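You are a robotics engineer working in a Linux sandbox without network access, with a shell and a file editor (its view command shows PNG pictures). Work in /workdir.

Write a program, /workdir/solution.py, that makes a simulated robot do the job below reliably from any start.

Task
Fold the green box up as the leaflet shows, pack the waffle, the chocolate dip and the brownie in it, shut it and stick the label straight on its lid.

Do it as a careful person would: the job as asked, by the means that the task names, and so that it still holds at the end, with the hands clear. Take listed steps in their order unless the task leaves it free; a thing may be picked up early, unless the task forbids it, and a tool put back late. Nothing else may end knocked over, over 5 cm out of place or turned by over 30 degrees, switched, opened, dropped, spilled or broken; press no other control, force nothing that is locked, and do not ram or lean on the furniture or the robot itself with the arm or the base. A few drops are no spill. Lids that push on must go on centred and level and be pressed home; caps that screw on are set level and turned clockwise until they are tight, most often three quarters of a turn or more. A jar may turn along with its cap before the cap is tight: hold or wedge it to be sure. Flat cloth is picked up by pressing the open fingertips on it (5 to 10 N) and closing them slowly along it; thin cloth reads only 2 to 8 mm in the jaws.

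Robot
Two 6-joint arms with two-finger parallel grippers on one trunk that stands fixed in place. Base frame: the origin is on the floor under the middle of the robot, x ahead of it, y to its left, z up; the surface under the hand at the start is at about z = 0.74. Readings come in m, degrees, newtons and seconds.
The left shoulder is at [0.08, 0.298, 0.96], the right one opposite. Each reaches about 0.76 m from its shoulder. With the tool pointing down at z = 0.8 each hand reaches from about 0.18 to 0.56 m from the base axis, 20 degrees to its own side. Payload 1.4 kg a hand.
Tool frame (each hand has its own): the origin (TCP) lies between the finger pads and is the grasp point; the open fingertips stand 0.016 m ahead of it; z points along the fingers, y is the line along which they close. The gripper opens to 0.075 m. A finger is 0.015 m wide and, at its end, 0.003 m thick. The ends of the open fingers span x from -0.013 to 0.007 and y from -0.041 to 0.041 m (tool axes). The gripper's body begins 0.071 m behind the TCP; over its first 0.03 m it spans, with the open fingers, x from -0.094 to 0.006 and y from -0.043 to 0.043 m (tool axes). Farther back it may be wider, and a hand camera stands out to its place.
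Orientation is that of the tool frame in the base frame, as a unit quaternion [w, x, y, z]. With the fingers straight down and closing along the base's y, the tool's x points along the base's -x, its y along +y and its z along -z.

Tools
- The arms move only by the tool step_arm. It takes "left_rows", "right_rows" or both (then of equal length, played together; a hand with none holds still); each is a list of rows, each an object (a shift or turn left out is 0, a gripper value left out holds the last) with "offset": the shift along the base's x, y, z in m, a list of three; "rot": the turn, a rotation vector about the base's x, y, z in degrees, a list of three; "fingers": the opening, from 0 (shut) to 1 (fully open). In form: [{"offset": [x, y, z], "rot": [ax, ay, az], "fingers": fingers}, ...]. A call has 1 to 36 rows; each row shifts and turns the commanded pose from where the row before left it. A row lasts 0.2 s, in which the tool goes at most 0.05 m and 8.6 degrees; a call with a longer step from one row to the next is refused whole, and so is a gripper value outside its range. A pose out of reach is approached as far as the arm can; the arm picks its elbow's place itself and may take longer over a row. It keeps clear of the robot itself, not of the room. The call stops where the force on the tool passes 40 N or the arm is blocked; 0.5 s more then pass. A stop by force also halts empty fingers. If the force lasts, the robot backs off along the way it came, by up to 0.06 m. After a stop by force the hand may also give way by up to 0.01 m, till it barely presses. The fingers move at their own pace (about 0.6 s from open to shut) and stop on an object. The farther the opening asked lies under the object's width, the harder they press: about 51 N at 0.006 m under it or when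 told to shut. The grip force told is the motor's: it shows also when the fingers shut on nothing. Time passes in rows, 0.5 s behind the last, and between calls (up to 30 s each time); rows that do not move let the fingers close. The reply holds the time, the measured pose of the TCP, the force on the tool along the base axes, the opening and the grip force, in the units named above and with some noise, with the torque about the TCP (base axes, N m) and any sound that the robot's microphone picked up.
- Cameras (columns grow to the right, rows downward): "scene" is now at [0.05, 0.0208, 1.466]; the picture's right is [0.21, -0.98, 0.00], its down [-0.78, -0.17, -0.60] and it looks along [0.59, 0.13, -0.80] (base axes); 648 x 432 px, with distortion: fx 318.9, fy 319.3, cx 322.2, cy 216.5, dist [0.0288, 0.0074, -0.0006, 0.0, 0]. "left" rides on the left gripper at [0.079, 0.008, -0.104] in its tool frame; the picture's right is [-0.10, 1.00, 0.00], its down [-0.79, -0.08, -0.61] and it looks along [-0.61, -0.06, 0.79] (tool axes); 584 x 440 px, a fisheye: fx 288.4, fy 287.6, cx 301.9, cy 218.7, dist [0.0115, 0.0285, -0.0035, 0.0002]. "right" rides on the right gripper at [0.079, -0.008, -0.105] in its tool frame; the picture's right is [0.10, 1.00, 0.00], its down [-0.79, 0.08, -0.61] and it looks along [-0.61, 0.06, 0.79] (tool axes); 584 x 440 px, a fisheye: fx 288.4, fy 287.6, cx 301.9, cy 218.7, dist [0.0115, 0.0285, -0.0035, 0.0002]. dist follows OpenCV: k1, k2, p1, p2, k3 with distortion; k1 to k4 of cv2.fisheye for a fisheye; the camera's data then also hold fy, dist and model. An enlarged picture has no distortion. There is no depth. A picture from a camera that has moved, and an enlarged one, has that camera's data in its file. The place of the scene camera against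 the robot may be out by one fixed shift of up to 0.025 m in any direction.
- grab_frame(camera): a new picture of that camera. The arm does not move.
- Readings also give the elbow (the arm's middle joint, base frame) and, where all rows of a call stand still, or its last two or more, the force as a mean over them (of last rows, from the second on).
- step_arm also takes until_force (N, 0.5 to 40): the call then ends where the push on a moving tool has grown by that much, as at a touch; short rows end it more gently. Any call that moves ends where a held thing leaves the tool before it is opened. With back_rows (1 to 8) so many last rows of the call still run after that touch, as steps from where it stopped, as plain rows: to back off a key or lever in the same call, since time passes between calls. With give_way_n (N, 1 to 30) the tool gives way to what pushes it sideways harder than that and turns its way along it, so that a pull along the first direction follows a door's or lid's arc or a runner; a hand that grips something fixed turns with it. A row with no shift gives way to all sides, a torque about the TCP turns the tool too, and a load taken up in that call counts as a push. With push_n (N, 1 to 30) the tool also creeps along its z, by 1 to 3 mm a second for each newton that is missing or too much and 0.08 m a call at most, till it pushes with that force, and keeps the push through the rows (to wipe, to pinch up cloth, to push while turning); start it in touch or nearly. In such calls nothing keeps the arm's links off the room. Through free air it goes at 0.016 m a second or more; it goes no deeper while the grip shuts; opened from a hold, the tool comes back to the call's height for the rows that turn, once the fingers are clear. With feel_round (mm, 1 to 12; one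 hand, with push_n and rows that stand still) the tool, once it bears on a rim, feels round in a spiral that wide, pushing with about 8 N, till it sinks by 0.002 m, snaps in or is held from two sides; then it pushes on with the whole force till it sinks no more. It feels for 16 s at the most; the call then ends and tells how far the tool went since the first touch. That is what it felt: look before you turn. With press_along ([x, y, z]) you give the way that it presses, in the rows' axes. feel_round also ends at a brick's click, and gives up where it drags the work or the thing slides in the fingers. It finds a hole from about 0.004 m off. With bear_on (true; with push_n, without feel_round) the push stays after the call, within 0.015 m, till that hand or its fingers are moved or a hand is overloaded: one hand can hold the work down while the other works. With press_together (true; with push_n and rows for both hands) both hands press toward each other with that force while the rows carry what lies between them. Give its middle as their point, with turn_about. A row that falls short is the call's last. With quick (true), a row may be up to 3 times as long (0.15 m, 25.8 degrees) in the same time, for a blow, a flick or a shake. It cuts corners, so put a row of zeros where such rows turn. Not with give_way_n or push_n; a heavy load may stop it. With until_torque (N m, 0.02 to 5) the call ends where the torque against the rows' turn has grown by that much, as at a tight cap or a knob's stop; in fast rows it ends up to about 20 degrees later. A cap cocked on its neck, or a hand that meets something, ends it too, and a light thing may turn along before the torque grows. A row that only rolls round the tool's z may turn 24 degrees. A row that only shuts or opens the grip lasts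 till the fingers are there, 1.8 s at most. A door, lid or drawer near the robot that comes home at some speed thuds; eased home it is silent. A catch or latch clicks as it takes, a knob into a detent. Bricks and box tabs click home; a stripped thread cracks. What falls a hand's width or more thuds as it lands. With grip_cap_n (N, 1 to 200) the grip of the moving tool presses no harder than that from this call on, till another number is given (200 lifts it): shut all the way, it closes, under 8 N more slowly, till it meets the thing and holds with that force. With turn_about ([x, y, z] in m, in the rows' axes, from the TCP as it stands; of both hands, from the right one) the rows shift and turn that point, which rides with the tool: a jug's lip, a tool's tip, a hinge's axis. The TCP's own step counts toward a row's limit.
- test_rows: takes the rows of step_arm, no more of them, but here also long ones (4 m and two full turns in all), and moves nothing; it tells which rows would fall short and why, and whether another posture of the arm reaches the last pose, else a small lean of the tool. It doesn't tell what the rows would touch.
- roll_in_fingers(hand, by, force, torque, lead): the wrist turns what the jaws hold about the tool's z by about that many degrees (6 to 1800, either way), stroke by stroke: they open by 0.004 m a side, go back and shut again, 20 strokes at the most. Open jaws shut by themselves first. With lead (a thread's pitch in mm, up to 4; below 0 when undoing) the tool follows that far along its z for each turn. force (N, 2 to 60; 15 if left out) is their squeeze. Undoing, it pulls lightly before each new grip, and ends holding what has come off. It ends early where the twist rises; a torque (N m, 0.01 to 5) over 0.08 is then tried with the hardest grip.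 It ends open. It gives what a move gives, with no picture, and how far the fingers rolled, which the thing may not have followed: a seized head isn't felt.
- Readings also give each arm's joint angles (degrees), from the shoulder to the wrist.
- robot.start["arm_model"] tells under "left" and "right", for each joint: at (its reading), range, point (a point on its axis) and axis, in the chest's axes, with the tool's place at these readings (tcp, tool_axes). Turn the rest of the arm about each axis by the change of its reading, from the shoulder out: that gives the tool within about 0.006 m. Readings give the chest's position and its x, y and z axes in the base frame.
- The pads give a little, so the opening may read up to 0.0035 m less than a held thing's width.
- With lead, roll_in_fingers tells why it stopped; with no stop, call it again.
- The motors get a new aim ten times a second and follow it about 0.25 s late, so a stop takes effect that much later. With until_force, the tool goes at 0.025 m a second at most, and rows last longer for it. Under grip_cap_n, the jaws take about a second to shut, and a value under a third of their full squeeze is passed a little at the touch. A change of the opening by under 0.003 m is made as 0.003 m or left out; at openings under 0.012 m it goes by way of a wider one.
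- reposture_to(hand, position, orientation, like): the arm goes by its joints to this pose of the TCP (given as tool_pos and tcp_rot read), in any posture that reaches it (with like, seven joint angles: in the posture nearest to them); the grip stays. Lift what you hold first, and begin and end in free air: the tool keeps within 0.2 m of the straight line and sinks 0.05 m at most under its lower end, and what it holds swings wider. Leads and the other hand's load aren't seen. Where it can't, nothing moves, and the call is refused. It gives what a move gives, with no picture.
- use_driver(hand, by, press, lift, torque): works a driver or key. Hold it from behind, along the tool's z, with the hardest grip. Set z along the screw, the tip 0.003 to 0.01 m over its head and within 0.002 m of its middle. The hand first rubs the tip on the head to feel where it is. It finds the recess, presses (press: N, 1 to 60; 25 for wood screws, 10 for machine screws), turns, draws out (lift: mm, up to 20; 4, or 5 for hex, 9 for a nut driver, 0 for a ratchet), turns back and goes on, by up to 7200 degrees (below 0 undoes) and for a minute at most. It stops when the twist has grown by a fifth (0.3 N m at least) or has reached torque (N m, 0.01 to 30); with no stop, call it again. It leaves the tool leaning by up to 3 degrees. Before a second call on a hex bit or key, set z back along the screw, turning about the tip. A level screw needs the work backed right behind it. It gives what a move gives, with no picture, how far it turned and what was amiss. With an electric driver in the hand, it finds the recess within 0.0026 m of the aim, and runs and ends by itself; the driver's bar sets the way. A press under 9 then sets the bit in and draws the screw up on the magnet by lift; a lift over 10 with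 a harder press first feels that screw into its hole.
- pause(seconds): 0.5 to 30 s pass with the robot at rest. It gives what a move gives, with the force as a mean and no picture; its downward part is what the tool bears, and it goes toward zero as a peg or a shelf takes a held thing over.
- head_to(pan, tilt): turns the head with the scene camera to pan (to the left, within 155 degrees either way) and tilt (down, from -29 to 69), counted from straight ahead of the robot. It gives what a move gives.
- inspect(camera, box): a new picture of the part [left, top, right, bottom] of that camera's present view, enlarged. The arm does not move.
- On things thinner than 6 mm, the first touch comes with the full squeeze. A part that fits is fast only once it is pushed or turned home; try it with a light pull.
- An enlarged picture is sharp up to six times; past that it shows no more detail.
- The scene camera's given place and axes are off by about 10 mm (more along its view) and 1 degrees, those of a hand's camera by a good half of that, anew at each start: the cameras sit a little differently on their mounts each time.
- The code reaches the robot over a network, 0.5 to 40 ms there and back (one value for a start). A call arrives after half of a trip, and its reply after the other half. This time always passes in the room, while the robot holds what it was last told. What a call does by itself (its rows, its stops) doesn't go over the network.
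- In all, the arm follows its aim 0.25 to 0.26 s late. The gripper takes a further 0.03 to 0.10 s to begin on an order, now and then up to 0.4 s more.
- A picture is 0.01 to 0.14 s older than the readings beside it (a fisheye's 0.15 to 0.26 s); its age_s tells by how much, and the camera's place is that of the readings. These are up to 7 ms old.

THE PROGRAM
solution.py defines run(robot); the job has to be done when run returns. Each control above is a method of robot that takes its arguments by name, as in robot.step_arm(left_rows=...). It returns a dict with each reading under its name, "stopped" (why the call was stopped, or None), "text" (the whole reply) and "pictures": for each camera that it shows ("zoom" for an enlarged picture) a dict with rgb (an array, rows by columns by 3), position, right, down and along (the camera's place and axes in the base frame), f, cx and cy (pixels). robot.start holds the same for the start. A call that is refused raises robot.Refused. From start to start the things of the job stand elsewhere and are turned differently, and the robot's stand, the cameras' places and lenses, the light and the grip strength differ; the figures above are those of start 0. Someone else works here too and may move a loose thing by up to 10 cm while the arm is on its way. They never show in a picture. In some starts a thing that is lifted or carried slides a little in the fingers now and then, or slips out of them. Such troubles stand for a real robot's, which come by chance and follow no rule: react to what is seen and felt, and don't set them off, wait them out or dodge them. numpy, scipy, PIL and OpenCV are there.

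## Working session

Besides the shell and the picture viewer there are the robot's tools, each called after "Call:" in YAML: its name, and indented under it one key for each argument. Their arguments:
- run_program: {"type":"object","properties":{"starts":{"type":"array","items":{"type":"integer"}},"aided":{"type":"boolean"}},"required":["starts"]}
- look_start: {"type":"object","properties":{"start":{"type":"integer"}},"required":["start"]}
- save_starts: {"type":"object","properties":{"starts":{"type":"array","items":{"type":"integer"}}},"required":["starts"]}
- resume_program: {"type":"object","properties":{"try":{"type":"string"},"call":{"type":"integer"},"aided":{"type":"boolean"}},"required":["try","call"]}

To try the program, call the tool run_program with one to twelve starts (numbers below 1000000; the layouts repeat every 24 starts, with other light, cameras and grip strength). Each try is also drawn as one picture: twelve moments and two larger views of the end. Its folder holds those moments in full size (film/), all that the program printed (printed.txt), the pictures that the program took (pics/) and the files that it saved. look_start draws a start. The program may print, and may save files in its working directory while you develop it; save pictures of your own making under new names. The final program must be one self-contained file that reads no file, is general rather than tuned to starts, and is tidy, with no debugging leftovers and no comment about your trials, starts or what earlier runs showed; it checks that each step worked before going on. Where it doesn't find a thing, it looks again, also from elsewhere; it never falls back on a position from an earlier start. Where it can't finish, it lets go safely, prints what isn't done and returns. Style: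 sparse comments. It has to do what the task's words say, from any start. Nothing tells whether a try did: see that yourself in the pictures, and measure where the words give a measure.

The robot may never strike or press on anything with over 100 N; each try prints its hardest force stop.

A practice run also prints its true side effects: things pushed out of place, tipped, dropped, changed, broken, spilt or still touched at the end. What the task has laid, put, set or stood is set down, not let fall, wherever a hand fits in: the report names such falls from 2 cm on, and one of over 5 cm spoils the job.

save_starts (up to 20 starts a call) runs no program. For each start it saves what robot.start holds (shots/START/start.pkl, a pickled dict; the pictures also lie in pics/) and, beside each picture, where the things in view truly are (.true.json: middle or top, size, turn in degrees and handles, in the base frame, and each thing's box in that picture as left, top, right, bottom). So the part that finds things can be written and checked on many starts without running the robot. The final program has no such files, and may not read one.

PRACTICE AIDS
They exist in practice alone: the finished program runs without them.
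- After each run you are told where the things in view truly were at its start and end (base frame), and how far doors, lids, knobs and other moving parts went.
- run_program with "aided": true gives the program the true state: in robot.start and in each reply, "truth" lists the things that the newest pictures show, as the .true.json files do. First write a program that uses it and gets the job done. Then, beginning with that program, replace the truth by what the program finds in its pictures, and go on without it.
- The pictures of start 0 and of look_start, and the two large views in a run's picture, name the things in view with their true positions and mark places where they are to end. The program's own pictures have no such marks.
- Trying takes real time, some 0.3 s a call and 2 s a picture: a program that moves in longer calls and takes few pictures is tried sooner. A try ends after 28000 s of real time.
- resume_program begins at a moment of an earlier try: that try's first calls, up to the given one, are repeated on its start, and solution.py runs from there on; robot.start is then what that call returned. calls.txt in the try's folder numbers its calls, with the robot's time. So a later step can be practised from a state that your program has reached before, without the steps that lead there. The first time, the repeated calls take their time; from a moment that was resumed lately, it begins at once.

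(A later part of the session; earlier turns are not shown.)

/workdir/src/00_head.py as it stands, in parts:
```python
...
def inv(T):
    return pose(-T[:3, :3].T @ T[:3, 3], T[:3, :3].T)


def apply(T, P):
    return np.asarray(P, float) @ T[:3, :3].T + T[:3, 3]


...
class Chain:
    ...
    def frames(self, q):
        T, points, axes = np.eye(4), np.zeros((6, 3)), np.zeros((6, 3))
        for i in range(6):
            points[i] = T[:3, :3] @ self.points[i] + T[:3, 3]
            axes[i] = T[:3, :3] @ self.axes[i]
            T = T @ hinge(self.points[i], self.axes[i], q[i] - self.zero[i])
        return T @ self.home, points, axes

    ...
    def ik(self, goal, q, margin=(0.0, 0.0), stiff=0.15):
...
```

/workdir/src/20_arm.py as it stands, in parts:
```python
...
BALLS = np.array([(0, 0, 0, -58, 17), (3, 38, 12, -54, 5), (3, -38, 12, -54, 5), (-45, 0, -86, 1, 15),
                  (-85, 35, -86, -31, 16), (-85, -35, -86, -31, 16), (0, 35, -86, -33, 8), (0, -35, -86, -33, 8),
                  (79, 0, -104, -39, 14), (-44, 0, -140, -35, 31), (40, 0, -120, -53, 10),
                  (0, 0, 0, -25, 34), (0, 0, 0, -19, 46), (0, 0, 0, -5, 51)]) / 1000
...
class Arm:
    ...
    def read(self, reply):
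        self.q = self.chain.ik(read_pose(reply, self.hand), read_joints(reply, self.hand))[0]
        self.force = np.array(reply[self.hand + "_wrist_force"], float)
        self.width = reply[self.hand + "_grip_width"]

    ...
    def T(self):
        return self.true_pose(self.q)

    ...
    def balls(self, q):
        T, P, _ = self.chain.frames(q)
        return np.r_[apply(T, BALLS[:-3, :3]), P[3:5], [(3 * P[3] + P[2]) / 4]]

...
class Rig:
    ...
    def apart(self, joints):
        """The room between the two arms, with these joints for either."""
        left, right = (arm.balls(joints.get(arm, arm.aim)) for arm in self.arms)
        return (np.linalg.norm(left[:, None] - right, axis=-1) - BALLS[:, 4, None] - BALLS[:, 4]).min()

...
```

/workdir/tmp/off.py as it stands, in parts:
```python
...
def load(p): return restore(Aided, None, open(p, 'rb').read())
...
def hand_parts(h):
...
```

```bash
cd /workdir && ls runs/080_start30 | grep -v '^v[0-9]' | tr '\n' ' '; sed -n '143,149p' runs/080_start30/calls.txt | cut -c1-300; cat tmp/mv.py; python3 - <<'EOF'
import pickle,glob,numpy as np
for f in sorted(glob.glob('/workdir/runs/0[78][089]_start*/moves.pkl')):
    M=pickle.load(open(f,'rb')); R=[m for m in M if m[0]=='right' and np.linalg.norm(m[10])>3]
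    if R: m=R[0]; 
    out=[(m[8],np.round(m[4]).astype(int).tolist(),int(m[3][2]*57.3)) for m in R if m[4][2]>16 and abs(m[9][2,3]-.755)<.006 and abs(m[9][2,2]+.876)<.01][:2]
    print(f[14:26],out)
EOF
```

```text
calls.txt ck_arrange.pkl ck_calibrate.pkl ck_choose_place.pkl ck_clasped.pkl ck_end.pkl ck_fold_left.pkl ck_fold_right.pkl ck_fold_wings.pkl ck_free.pkl ck_lock_sides.pkl ck_pack_food.pkl ck_right.pkl ck_shut_lid.pkl ck_survey.pkl ck_turn_for_packing.pkl ck_wall20.pkl film film.png log.txt moves.pkl pics printed.txt sheet0.jpg solution.py 143 239.0 s step_arm
144 240.3 s step_arm
145 241.9 s step_arm
146 243.2 s step_arm
147 244.5 s step_arm
148 245.9 s step_arm
149 247.0 s step_arm
exec(open('/workdir/tmp/off.py').read())
run,a,b=sys.argv[1],int(sys.argv[2]),int(sys.argv[3]); d=glob.glob('runs/%s*'%run)[0]
j=load(d+'/ck_end.pkl'); M=pickle.load(open(d+'/moves.pkl','rb'))
vs=sorted(glob.glob(d+'/v*.pkl')); v=[f for f in vs if int(os.path.basename(f)[1:4])<=a]; B=pickle.load(open(v[-1],'rb'))['B'] if v else j.B
for m in M:
    if len(m)>8 and a<=m[8]<=b:
        arm=j.left if m[0]=='left' else j.right; arm.way=m[7]; arm.strain=m[10]
        q=arm.chain.ik(m[2],m[3])[0]; T=inv(B)@arm.true_pose(q); G=inv(B)@m[9]
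        tips=[apply(T,TIP+[0,s*m[11]/2,0])*1000 for s in (-1,1)]
        print(m[8],m[0][0],'tips',*np.round(tips,1)[:1+(m[11]>0.01)],'lag',np.round((apply(G,TIP)-apply(T,TIP))*1000,1),'F',np.round(B[:3,:3].T@m[4]),'q',np.round(np.degrees(q)).astype(int),m[12])
070_start0/m [(78, [1, 1, 22], 60), (81, [-1, 1, 21], 60)]
070_start13/ [(251, [-1, 1, 21], 62), (254, [0, 0, 22], 62)]
070_start19/ [(72, [1, 1, 20], 78), (75, [-1, 0, 20], 78)]
070_start2/m [(93, [1, 1, 20], 75), (96, [0, 0, 21], 75)]
070_start4/m [(112, [-1, 1, 20], 71), (115, [-2, 0, 21], 71)]
070_start6/m [(92, [3, 3, 20], 61), (95, [2, 2, 20], 61)]
070_start9/m [(103, [-1, 0, 20], 75), (106, [-1, -1, 22], 75)]
078_start0/m [(88, [0, 2, 20], 61), (91, [-1, 0, 19], 61)]
078_start13/ [(225, [1, -1, 20], 63), (228, [0, -1, 20], 63)]
078_start19/ [(116, [0, 0, 20], 76), (119, [-1, 0, 19], 76)]
078_start2/m [(156, [2, 1, 21], 76), (159, [2, 0, 19], 76)]
078_start6/m [(89, [1, 1, 20], 62), (92, [2, 2, 19], 62)]
078_start9/m [(94, [0, 0, 21], 76), (97, [-1, -1, 20], 76)]
079_start0/m [(88, [1, 2, 20], 60), (91, [1, 0, 20], 60)]
079_start13/ [(201, [-2, -2, 21], 61), (206, [-1, 0, 21], 61)]
079_start16/ [(128, [0, -1, 20], 70), (132, [0, 0, 19], 70)]
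079_start19/ [(115, [2, 1, 22], 78), (118, [1, 0, 21], 78)]
079_start2/m [(157, [-1, 1, 19], 76), (160, [0, 0, 19], 76)]
079_start3/m [(149, [0, -1, 20], 77), (152, [0, 0, 20], 77)]
079_start6/m [(89, [1, 2, 19], 59), (92, [2, 2, 18], 59)]
079_start9/m [(90, [0, 0, 19], 75), (93, [0, -1, 20], 75)]
080_start25/ [(134, [0, 1, 20], 79), (135, [0, 1, 20], 79)]
080_start28/ [(120, [-1, 2, 19], 73), (121, [0, 2, 17], 73)]
080_start29/ [(79, [0, 0, 19], 72), (80, [0, 0, 20], 72)]
080_start30/ [(101, [1, 2, 19], 63), (102, [1, 2, 20], 63)]
080_start31/ []
080_start37/ [(262, [-1, -1, 20], 60), (263, [-1, -1, 20], 60)]
080_start38/ [(122, [1, 0, 17], 74), (123, [1, 0, 19], 74)]
080_start47/ [(202, [1, 2, 19], 73), (203, [1, 1, 20], 73)]
```

```bash
cd /workdir && cat > tmp/t26.py <<'EOF'
exec(open('/workdir/tmp/off.py').read())
import re
names='tcp f+ f- body b++ b+- c+ c- cam motor brk w4 w5 fore'.split()
for d in sorted(glob.glob('runs/07[4-9]_*')+glob.glob('runs/080_*')):
    if not os.path.exists(d+'/moves.pkl') or not os.path.exists(d+'/ck_end.pkl'): continue
    calls=[int(m[1]) for m in re.finditer(r'^\[(\d+)\] TEXT.*meet the other arm',open(d+'/log.txt').read(),re.M)]
    if not calls: continue
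    j=load(d+'/ck_end.pkl'); M=pickle.load(open(d+'/moves.pkl','rb')); out=[]
    for c in calls[:1]+calls[3::4]:
        qs={}; qa={}
        for a in j.arms:
            nxt=[m for m in M if m[0]==a.hand and m[8]>c][:1]; prv=[m for m in M if m[0]==a.hand and m[8]<=c][-1:]
            if not nxt or not prv: break
            qs[a]=a.chain.ik(nxt[0][1],prv[0][3])[0]; qa[a]=prv[0][3]
        else:
            l,r=(a.balls(qs[a]) for a in j.arms); D=(np.linalg.norm(l[:,None]-r,axis=-1)-BALLS[:,4,None]-BALLS[:,4])*1000
            i,k=np.unravel_index(D.argmin(),D.shape); out.append('%d:%s/%s %.0f (act %.0f)'%(c,names[i],names[k],D.min(),j.apart(qa)*1000))
    print(d[5:],out[:5])
EOF
python3 tmp/t26.py | cut -c1-230
```

```text
078_start2 []
078_start6 ['232:fore/b++ 56 (act 43)']
078_start9 ['273:w5/w5 -3 (act 37)', '294:w5/w5 -3 (act 22)']
080_start25 ['361:w5/w5 -21 (act 16)']
080_start37 ['855:tcp/tcp 39 (act 32)', '858:tcp/tcp 39 (act 33)']
080_start38 ['351:w5/w5 -33 (act 5)']
```

```bash
cd /workdir && cat > tmp/t27.py <<'EOF'
exec(open('/workdir/tmp/off.py').read())
for d,c in (('runs/080_start37',855),('runs/080_start37',860),('runs/080_start28',617),('runs/078_start6',232)):
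    j=load(d+'/ck_end.pkl'); M=pickle.load(open(d+'/moves.pkl','rb')); T={}; P={}
    for a in j.arms:
        prv=[m for m in M if m[0]==a.hand and m[8]<=c][-1]; nxt=[m for m in M if m[0]==a.hand and m[8]>c][0]
        T[a]=nxt[1]; q=a.chain.ik(T[a],prv[3])[0]; P[a]={k:apply(T[a],v) for k,v in hand_parts(.003).items()}
        F=a.chain.frames(q)[1]; P[a]['fore']=np.linspace(F[2],F[3],10); P[a]['wrist']=np.linspace(F[3],F[4],4); P[a]['upper']=np.linspace(F[1],F[2],10)
        print(a.hand,np.round((inv(j.B)@T[a])[:3]*[100,100,100,1000]).T.tolist(),np.degrees(q).round(),'cmd-act',np.round((T[a][:3,3]-prv[2][:3,3])*1000))
    print(sorted((round(cKDTree(v).query(w)[0].min()*1000),k,n) for k,v in P[j.left].items() for n,w in P[j.right].items())[:6])
    print([x for x in sorted((round(cKDTree(v).query(w)[0].min()*1000),k,n) for k,v in P[j.left].items() for n,w in P[j.right].items()) if {x[1],x[2]}&{'fore','wrist','upper'}][:4])
EOF
python3 tmp/t27.py | cut -c1-230
```

```text
left [[38.0, -71.0, 59.0], [-64.0, -67.0, -38.0], [67.0, -23.0, -71.0], [9.0, 34.0, 74.0]] [19. 69. 52. 61. 45. 55.] cmd-act [ -3.   1. -17.]
right [[86.0, -42.0, 30.0], [-1.0, -60.0, -80.0], [51.0, 68.0, -52.0], [15.0, -34.0, 100.0]] [ 60.  70.  47.  75. 148.  -6.] cmd-act [-1.  0.  1.]
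[(32, 'cam', 'body'), (47, 'body', 'body'), (49, 'cam', 'f-'), (50, 'body', 'f-'), (51, 'f+', 'f-'), (52, 'f+', 'f+')]
[(88, 'fore', 'fore'), (88, 'fore', 'wrist'), (97, 'upper', 'fore'), (97, 'upper', 'wrist')]Traceback (most recent call last):
  File "/workdir/tmp/t27.py", line 5, in <module>
    prv=[m for m in M if m[0]==a.hand and m[8]<=c][-1]; nxt=[m for m in M if m[0]==a.hand and m[8]>c][0]
                                                            ~~~~~~~~~~~~~~~~~~~~~~~~~~~~~~~~~~~~~~~~~^^^
IndexError: list index out of range
```

```bash
cd /workdir && wc -l src/*.py exp/*.py && cat build.sh
```

```text
   143 src/00_head.py
   160 src/10_model.py
   361 src/20_arm.py
   127 src/30_calib.py
   155 src/50_job.py
    52 src/55_slide.py
   181 src/56_food.py
    80 src/57_layout.py
   308 src/60_fold.py
   122 src/70_lid.py
    98 src/75_label.py
   171 src/80_main.py
    59 exp/aid.py
    32 exp/calib.py
   105 exp/dev.py
    15 exp/e1.py
    17 exp/e10.py
    17 exp/e11.py
    27 exp/e12.py
    12 exp/e13.py
     4 exp/e14.py
     4 exp/e15.py
    18 exp/e2.py
    13 exp/e3.py
    26 exp/e4.py
    27 exp/e5.py
    34 exp/e6.py
    30 exp/e7.py
    28 exp/e8.py
    34 exp/e9.py
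    22 exp/f1.py
    16 exp/f2.py
    12 exp/f3.py
     1 exp/from.py
    24 exp/g1.py
    12 exp/h1.py
     7 exp/h2.py
    15 exp/h3.py
     5 exp/h4.py
    19 exp/k1.py
    26 exp/k2.py
    12 exp/k3.py
     1 exp/l1.py
    42 exp/m1.py
    17 exp/prim.py
     7 exp/r1.py
     6 exp/r2.py
  2704 total
#!/bin/bash
# ./build.sh exp/x.py [checkpoint.pkl]
cd /workdir; (for f in src/*.py exp/dev.py $1; do cat $f; echo; echo; done
if [ -n "$2" ]; then python3 -c "
import base64,zlib,pickle,sys
b=open('$2','rb').read(); print('CK=%r'%base64.b64encode(zlib.compress(b)).decode()); print('resume at call',pickle.loads(b)[0],file=sys.stderr)"; fi) > solution.py; python3 -m py_compile solution.py && echo built
```

```bash
cd /workdir && cat src/60_fold.py
```

```text
# ---------------------------------------------------------------- folding

class Folder(Arranger):
    """Moves that fold the box. Places are in mm in the box frame; s is -1 on the left and 1 on the right."""

    def at(self, tip, along, camera=(0, -1, 0), finger=None, width=OPEN):
        """Tool pose; with `finger` (a direction), the tip of the finger on that side goes to `tip`."""
        T = tool(mm(*tip), along, camera)
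        if finger is not None:
            T = T @ pose([0, -width / 2 * np.sign(T[:3, 1] @ finger), 0])
        return self.B @ T

    def on_panel(self, name, angles, tip, along, camera):
        return panel_poses(self.B, angles)[name] @ tool(mm(*tip), along, camera)

    def spot(self, name, point, **angles):
        """A point of a panel, in the box frame, with some creases at other angles than they are now."""
        return apply(panel_poses(np.eye(4), {**self.angles, **angles})[name], mm(*point)) * 1000

    def turning(self, T, point, axis, torque):
        """The force at the fingertips that puts this torque on a crease."""
        axis = self.force(*axis)
        lever = apply(T, TIP) - apply(self.B, mm(*point))
        lever -= axis * (lever @ axis)
        return torque * np.cross(axis, lever) / (lever @ lever)

    def hold(self, arm, spot=None, along=None):
        """Keeps a fingertip pressed on the box's floor, anew if the box has moved under it."""
        if spot is None:
            spot, along = ((30, 20, 0), (-0.55, 0, -1)) if arm is self.right else ((-16, 14, 0), (0.4, 0.6, -1))

        def press(arm):
            T = self.at(spot, along)
            self.approach(arm, raised(T, 0.012), 0.0, tolerance=0.003)
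            self.go({arm: T}, step=0.004)
            self.bear({arm: [0, 0, -17]})
            self.bear({arm: [0, 0, -17 + np.clip(arm.force[2] - 24, 0, 4)]}, 1)

        for _ in range(4):
            if arm.load[2] < -12 and np.linalg.norm((apply(inv(self.B) @ arm.T, TIP) - mm(*spot))[:2]) < 0.012:
                return
            if arm.load.any():
                self.let_go(arm, 0.03)
            self.put_back()
            self.trying(press, arm)
            self.look()
        raise Trouble("the box can't be held down")

    def put_back(self):
        """Slides the half-folded box back to its place with two fingertips on its floor."""
        for _ in range(3):
            d, a = gap(self.B, self.place)
            if d < 0.018 and a < 9:
                return
            self.park()
            self.trying(self.drag, {arm: [B @ tool(mm(arm.side * 56, 22, 0), (-arm.side * 0.22, 0.5, -1), (0, -1, 0))
                                          for B in [self.B] + line(self.B, self.place, 0.01, 3)] for arm in self.arms})
            self.park()
            self.look()

    def let_go(self, arm, up=0.11):
        self.bear({arm: np.zeros(3)}, 3)
        self.go({arm: raised(arm.goal, up)})

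    def edge_stroke(self, arm, crease, v, edge, stages):
        """Catches a side flap's edge with one pad and takes it through stages of (places, inward force).

        Places are counted outward and up from the crease. At first only friction lifts the edge."""
        s, holder, (x, z) = arm.side, self.other(arm), edge
        hold, harder = holder.load.copy(), min(self.attempt, 2)

        def pad(x, z):
            return arm.eased(self.at((s * (crease + x), v, z), (-s * tan(np.interp(x, [110, 135], [7, 1])), 0, -1),
                                     finger=(s, 0, 0)), self.B[:3, 0])

        def push(points, newtons, step, down=0):
            inward = self.force(-s * newtons, 0, 0)
            self.go({arm: [pad(*p) for p in points]}, step=step,
                    loads={arm: inward - [0, 0, down], holder: hold - 0.45 * inward})

        if z < 16:
            down = 3.5 + 0.7 * harder
            self.approach(arm, pad(x + 10, 5), 1.0, tolerance=0.005)
            push([(x + 9, -2), (x + 6, -3)], 0, 0.003, down)
            push([(x + 2, -3), (x - 2, -3)], 7, 0.003, down)
            push([(x - 3, -3), (x - 4, -3)], 9.5 + harder, 0.003, down - 0.5)
            push([(x - 2, max(7, z)), polar(15, np.hypot(x, z) - 2)], 7 + harder, 0.003)
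        else:
            self.approach(arm, pad(x + 14, max(3, z - 22)), 1.0, tolerance=0.005)
            push([(x - 4, max(3, z - 22))], 3, 0.004)
        for points, newtons in stages:
            points = [p for p in points if p[0] < x - 3]
            if points:
                push(points, newtons if z < 16 else min(newtons, 3), 0.006 if newtons else 0.009)
        return pad

    def crease_back_ear(self, arm):
        pad = self.edge_stroke(arm, 100, 84, polar(self.angles["bear" + "LR"[arm.side > 0]], 56.3), (
            ([polar(a, 52) for a in (20, 28, 36)], 6), ([(34, 31), (26, 31)], 3.5), ([polar(a, 40) for a in (62, 75)], 0.5),
            ([polar(a, 42) for a in range(85, 176, 10)], 0)))
        self.bear({arm: [0, 0, -6]}, 7)
        self.trace("flat", arm)
        self.go({arm: [pad(*polar(a, r)) for a, r in ((160, 44), (130, 46), (100, 50), (80, 60), (80, 90))]},
                step=0.015, loads={arm: np.zeros(3)})

    def lift_front_ear(self, arm):
        pad = self.edge_stroke(arm, 100, -90, polar(self.angles["fear" + "LR"[arm.side > 0]], 56.3), (
            ([polar(a, 52) for a in (20, 24, 28)], 2.8), ([polar(a, 45) for a in (34, 47)], 0), ([polar(47, 45)], 0)))
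        self.go({arm: [pad(62, 25), pad(66, 60)]}, step=0.012)

    def lift_front_wall(self, arm):
        """Takes the raised ear as a handle, bends the front wall up by it and lays the ear flat again."""
        s, name = arm.side, "fear" + "LR"[arm.side > 0]

        def leaning(wall, lean):
            return self.on_panel(name, {"front": wall, name: 55}, (s * 126, -92, -0.8), (-s, tan(lean), 0), (0, -1, 0))

        lean = max((12, 15, 18, 21), key=lambda lean: min(arm.comfort(leaning(wall, lean))[1] for wall in (0, 56)))
        T = leaning(0, lean)
        lower = apply(inv(self.B), apply(T, TIP) - 0.015 * T[:3, 1] * np.sign(T[2, 1])) * 1000

        def under(x, z):
            return shifted(T, self.force(s * (100 + x) - lower[0], 0, z - lower[2]) / 1000)

        self.approach(arm, under(68, 5), 0.4, tolerance=0.003)
        self.go({arm: [under(50, 5), under(40, 8), T]}, step=0.006)
        self.grip(arm, 0.0)
        self.go({arm: [leaning(a, lean) for a in (10, 20, 30, 40, 50, 56, 45, 35, 25)]}, turn=4)
        self.grip(arm, 0.4)
        self.go({arm: arm.goal @ pose([0, 0, -0.045])})

    def flatten_front_ear(self, arm):
        s, name = arm.side, "fear" + "LR"[arm.side > 0]
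        wall = self.angles["front"] - 4

        def tip(w):
            p = apply(panel_poses(np.eye(4), {"front": wall, name: w})[name], mm(s * 146, -100, 1)) * 1000
            return self.at(p, (-s * 0.25, 0, -1))

        self.approach(arm, tip(45), 0.0, tolerance=None)
        self.go({arm: [tip(w) for w in (30, 15, 0, -8, -8, 15, 45)]}, step=0.005)

    def overbend_front_wall(self, arm):
        s = arm.side

        def tip(x, z, lean):
            return self.at((s * 42, -61.6 - x, z), (-s * 0.2, tan(lean), -1), (s, 0, 0))

        def arc(angles, radius, lean, torque):
            path = [tip(*polar(a, radius), lean) for a in angles]
            self.go({arm: path}, step=0.008, loads={arm: self.turning(path[-1], (0, -61.6, 0), (-1, 0, 0), torque)})

        first = self.angles["front"]
        x, z = polar(first, 67.7)
        self.approach(arm, tip(x + 18, max(6, z - 22), 19), 0.0, tolerance=0.004)
        self.go({arm: tip(x - 3, max(6, z - 22), 24)}, step=0.006)
        for angles in ((20, 35), (50, 65), (80, 95), (110, 125)):
            if angles[0] > first - 5:
                arc(angles, 54, 24, 0.3 if angles[0] > 1.6 * first else 0.08)
        arc((135, 145), 56, 15, 0.4)
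        for torque in (0.9, 1.15, 1.35, 1.5):
            arc((163,), 56, 15, torque)
            if np.linalg.norm(arm.force) > 30:
                break
        self.bear({arm: arm.load}, 12)
        self.trace("flat", arm)
        self.go({arm: [tip(*polar(a, 54), 15) for a in (155, 140)]}, step=0.01, loads={arm: np.zeros(3)})
        self.go({arm: [tip(*polar(a, 54), 15) for a in (120, 100, 85)] + [tip(25, 60, 10), tip(25, 100, 10)]}, step=0.015)

    def crease_front_ear(self, arm):
        """Sweeps the upright ear round with a fingertip, low down so that the wall isn't pushed over."""
        s, wall = arm.side, min(self.angles["front"], 86) - 4

        def tip(w, up=0, off=4):
            (c, n), roll = polar(w, 1), np.interp(w, [10, 90], [70, 50])
            front, out = np.interp(w, [0, 40, 100, 150], [0.6, 0.45, 0, -0.3]), np.interp(w, [0, 60, 120, 170], [0, 0.25, 0.3, 0.2])
            ahead, inward = polar(roll, 1)
            z = 11 + up + max(0, 35 * n * np.cos(np.radians(wall)))
            return self.at((s * (100 + 35 * c + off * n), -61.6 + 35 * n - off * c, z), (-s * out, front, -1),
                           (-s * inward, -ahead, -front * ahead - out * inward))

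        first = self.angles["fear" + "LR"[s > 0]] - 8
        self.approach(arm, tip(first, off=15), 0.0, tolerance=0.004)
        for last, newtons in ((30, 1), (90, 1.3), (150, 2.2), (180, 2.5)):
            if last > first:
                c, n = polar(last, newtons)
                self.go({arm: [tip(w) for w in np.linspace(first, last, int(last - first) // 10 + 2)]}, step=0.01,
                        loads={arm: self.force(-s * n, c, 0)})
                first = last
        self.trace("flat", arm)
        self.go({arm: [tip(w, up) for w, up in ((160, 0), (140, 15), (115, 35), (95, 55), (80, 85))]}, step=0.015,
                loads={arm: np.zeros(3)})

    def side_edge(self, side):
        u, _, z = self.spot("inner" + "LR"[side > 0], (side * 242.5, 0, 0))
        return side * u - 103.3, z

    def lift_side(self, arm):
        pad = self.edge_stroke(arm, 103.3, 0, self.side_edge(arm.side), (
            ([(126, 41), (116, 46)], 4), ([(100, 52), (86, 59)], 2), ([polar(45, 102), polar(55, 104)], 0.5),
            ([polar(a, r) for a, r in ((65, 108), (75, 112), (87, 116), (99, 118))], 0)))
        self.bear({arm: np.zeros(3)})
        self.trace("up", arm)
        self.go({arm: [pad(*polar(a, r)) for a, r in ((70, 120), (55, 126), (42, 140), (40, 165), (50, 190))]}, step=0.02)

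    def raise_back_wall(self, arm):
        """Pinches the back ear's corner and carries it round: the hand turns with it at first, then the ear pivots between the pads."""
        s, name, holder = arm.side, "bear" + "LR"[arm.side > 0], self.other(arm)
        first, ear = self.angles["back"], self.angles[name]

        def pinch(wall, lean):
            """The ear is turned in a little on the way, so that the fingers pass the front ear."""
            square, turned = (panel_poses(self.B, {"back": wall, name: w})[name] for w in (90, np.interp(wall, [45, 80], [min(ear, 95), 110])))
            T = tool(apply(square, mm(s * 144, 104, -0.8)), self.force(0, tan(lean), -1), self.force(0, -1, 0))
            return turned @ inv(square) @ T @ pose(mm(-1, 0, 8))

        lean = next((lean for lean in range(4, 30, 2) if arm.comfort(pinch(first, lean))[0][2] > np.radians(49)), 30)
        self.approach(arm, raised(pinch(first, lean), 0.03), 0.6, tolerance=0.002)
        self.go({arm: pinch(first, lean)}, step=0.005, tolerance=0.002)
        if np.linalg.norm(arm.lag) > 0.008:
            raise Stopped("the jaws have missed the back ear")
        self.grip(arm, 0.0, grip_cap_n=22)
        hold = min(24, -holder.load[2] + 6)
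        self.bear({holder: [0, 0, -hold]}, 2)
        rigid, torque, last = first + 40 - lean, 0.65, first
        for wall in [first + 8, rigid] + [wall for wall in (34, 46, 60, 75, 88) if wall > rigid + 7] + [96]:
            path = [pinch(w, np.interp(w, [first, rigid], [lean, 39.5])) for w in np.linspace(last, wall, 4)[1:]]
            pull = self.turning(path[-1], (0, 61.6, 0), (1, 0, 0), torque if wall > rigid else 0.3)
            load = pull + 10 * (wall > rigid) * unit(np.cross(self.force(1, 0, 0), pull))
            self.go({arm: path}, step=0.005, loads={arm: load, holder: [*(-0.5 * load[:2]), -hold if wall < 70 else -15]})
            self.trace("wall %d %.2f" % (wall, torque), arm)
            torque, last = np.clip(torque + 8 * (wall > rigid) * arm.lag @ unit(pull), 0.3, 1.1), wall
        self.grip(arm, 0.0, grip_cap_n=40)
        back = hinge(apply(self.B, mm(s * 100, 61.6, 0)), (0, 0, s), np.radians(8))
        self.play({arm: [arm.T] * 2 + line(arm.T, back @ arm.T, turn=3)}, loads={arm: [0, 0, -13], holder: np.zeros(3)})

    def right_front_wall(self, arm):
        """Pushes the front wall nearly upright, from outside or inside; any farther in, it would catch the side flaps."""
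        way = np.sign(88 - self.angles["front"])

        def tip(wall):
            return self.at((arm.side * 62, -62.4 - 5.5 * way - 47 * tan(90 - wall), 47), (-arm.side * 0.2, tan(11 + 14 * way), -1), (arm.side, 0, 0))

        clear = shifted(tip(self.angles["front"]), self.force(0, -0.016 * way, 0))
        self.approach(arm, clear, 0.0, tolerance=0.003)
        self.go({arm: tip(86.5 + 1.5 * way * self.attempt)}, step=0.004, tolerance=0.001)
        self.trace("righted", arm)
        self.go({arm: [clear, raised(clear, 0.05)]}, step=0.012)

    def roll_side(self, arm):
        """One fingertip pushes the side up and over; the other keeps the outer wall upright while the flap goes in."""
        s, c, holder = arm.side, "LR"[arm.side > 0], self.other(arm)
        hold, self.clicks = holder.load * [0, 0, 1], 0

        def tip(a, z, lean, width):
            return self.at((s * a, 18, z), (-s * tan(lean), tan(36), -1), finger=(-s, 0, 0), width=width / 1000)

        def about(centre, radius, angle, lean, width):
            return (*np.add(centre, polar(angle, radius)), lean, width)

        first, (a, z) = self.angles["outer" + c], self.side_edge(s)
        if first + self.angles["top" + c] + self.angles["inner" + c] < 105:
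            now = (a + 103.3 + 15, z - 20, 15, 14) if first < 62 else about((108, 0), 112, 75, 27, 54)
            stages = [([about((108, 0), 112, w, np.interp(w, [45, 80], [15, 30]), np.interp(w, [45, 90], [14, 62]))
                        for w in np.linspace(min(first + 8, 80), 90, 6)], 1.5, 0),
                      ([about((104, 68), 43, w, lean, 62) for w, lean in ((105, 34), (120, 40), (135, 45))], 3, 2)]
        else:
            x, z = polar(first, 68)
            now = (103.3 + max(a + 12, x - 30), max(z - 20, 12) + 49.5, 45, 70)
            stages = [([about(np.add((103.3, 0), polar(w, 52)), 70, 135, 45, 70) for w in np.linspace(first - 5, 84, 5)], 5, 0)]
        # Pressed near its root, the flap bends at the upper crease, which lets the tabs drop later.
        stages += [([(70, 87, 45, 48)], 8, 3), ([(76, 73, 38, 36)], 7, 8), ([(74, 63, 28, 34), (69, 50, 16, 37)], 6, 7),
                   ([(60, 34, 5, 45), (57, 24, -2, 49), (64, 16, -10, 50)], 3, 3)]
        self.approach(arm, tip(*now), now[3] / 1000 / OPEN, clear=0.16, tolerance=None)
        for points, inward, down in stages:
            rows, now = ramp([now] + points, (7, 7, 3, 4)), points[-1]
            self.play({arm: [tip(*row) for row in rows]}, [row[3] / 1000 / OPEN for row in rows],
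                      {arm: self.force(-s * inward, 0, -down), holder: hold + self.force(0.5 * s * inward, 0, 0)}, grip_cap_n=200)
            self.trace("roll", arm)
            if arm.lag[2] < -0.022:
                raise Stopped("a finger has landed on the side wall")
        self.bear({arm: [0, 0, -2], holder: hold}, 2)
        self.grip(arm, 0.0, grip_cap_n=35)
        self.trace("shut", arm)
        if not 0.006 < arm.width < 0.026:
            raise Stopped("the side wall is not between the jaws")
        self.grip(arm, 0.0, grip_cap_n=10)
        self.go({arm: tip(75, 22, 0, 50)}, step=0.004, turn=3, loads={arm: np.zeros(3)})
        self.bear({arm: [0, 0, -13]})
        self.trace("down %s" % self.clicks, arm)
        self.press_ridge(arm)

    def press_ridge(self, arm):
        """Leans the jaws along the double wall till the palm presses its ridge and the tabs go home."""
        def astride(z):
            return self.at((arm.side * 100, 30, z), (0, tan(45), -1))

        self.grip(arm, 0.0, grip_cap_n=5)
        self.go({arm: astride(17)}, step=0.006, turn=3, loads={arm: np.zeros(3)})
        self.trace("leaned %s" % self.clicks, arm)
        arm.contact = PALM
        for newtons in (12, 19, 25, 30):
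            self.go({arm: [astride(10)] * 3}, step=0.003, loads={arm: [0, 0, -newtons]})
            self.trace("palm %s" % self.clicks, arm)
            if arm.force[2] > 30:
                break
        self.play({arm: [arm.T] * 3}, loads={arm: [0, 0, -12]})
        self.grip(arm, 0.0, grip_cap_n=30)
```

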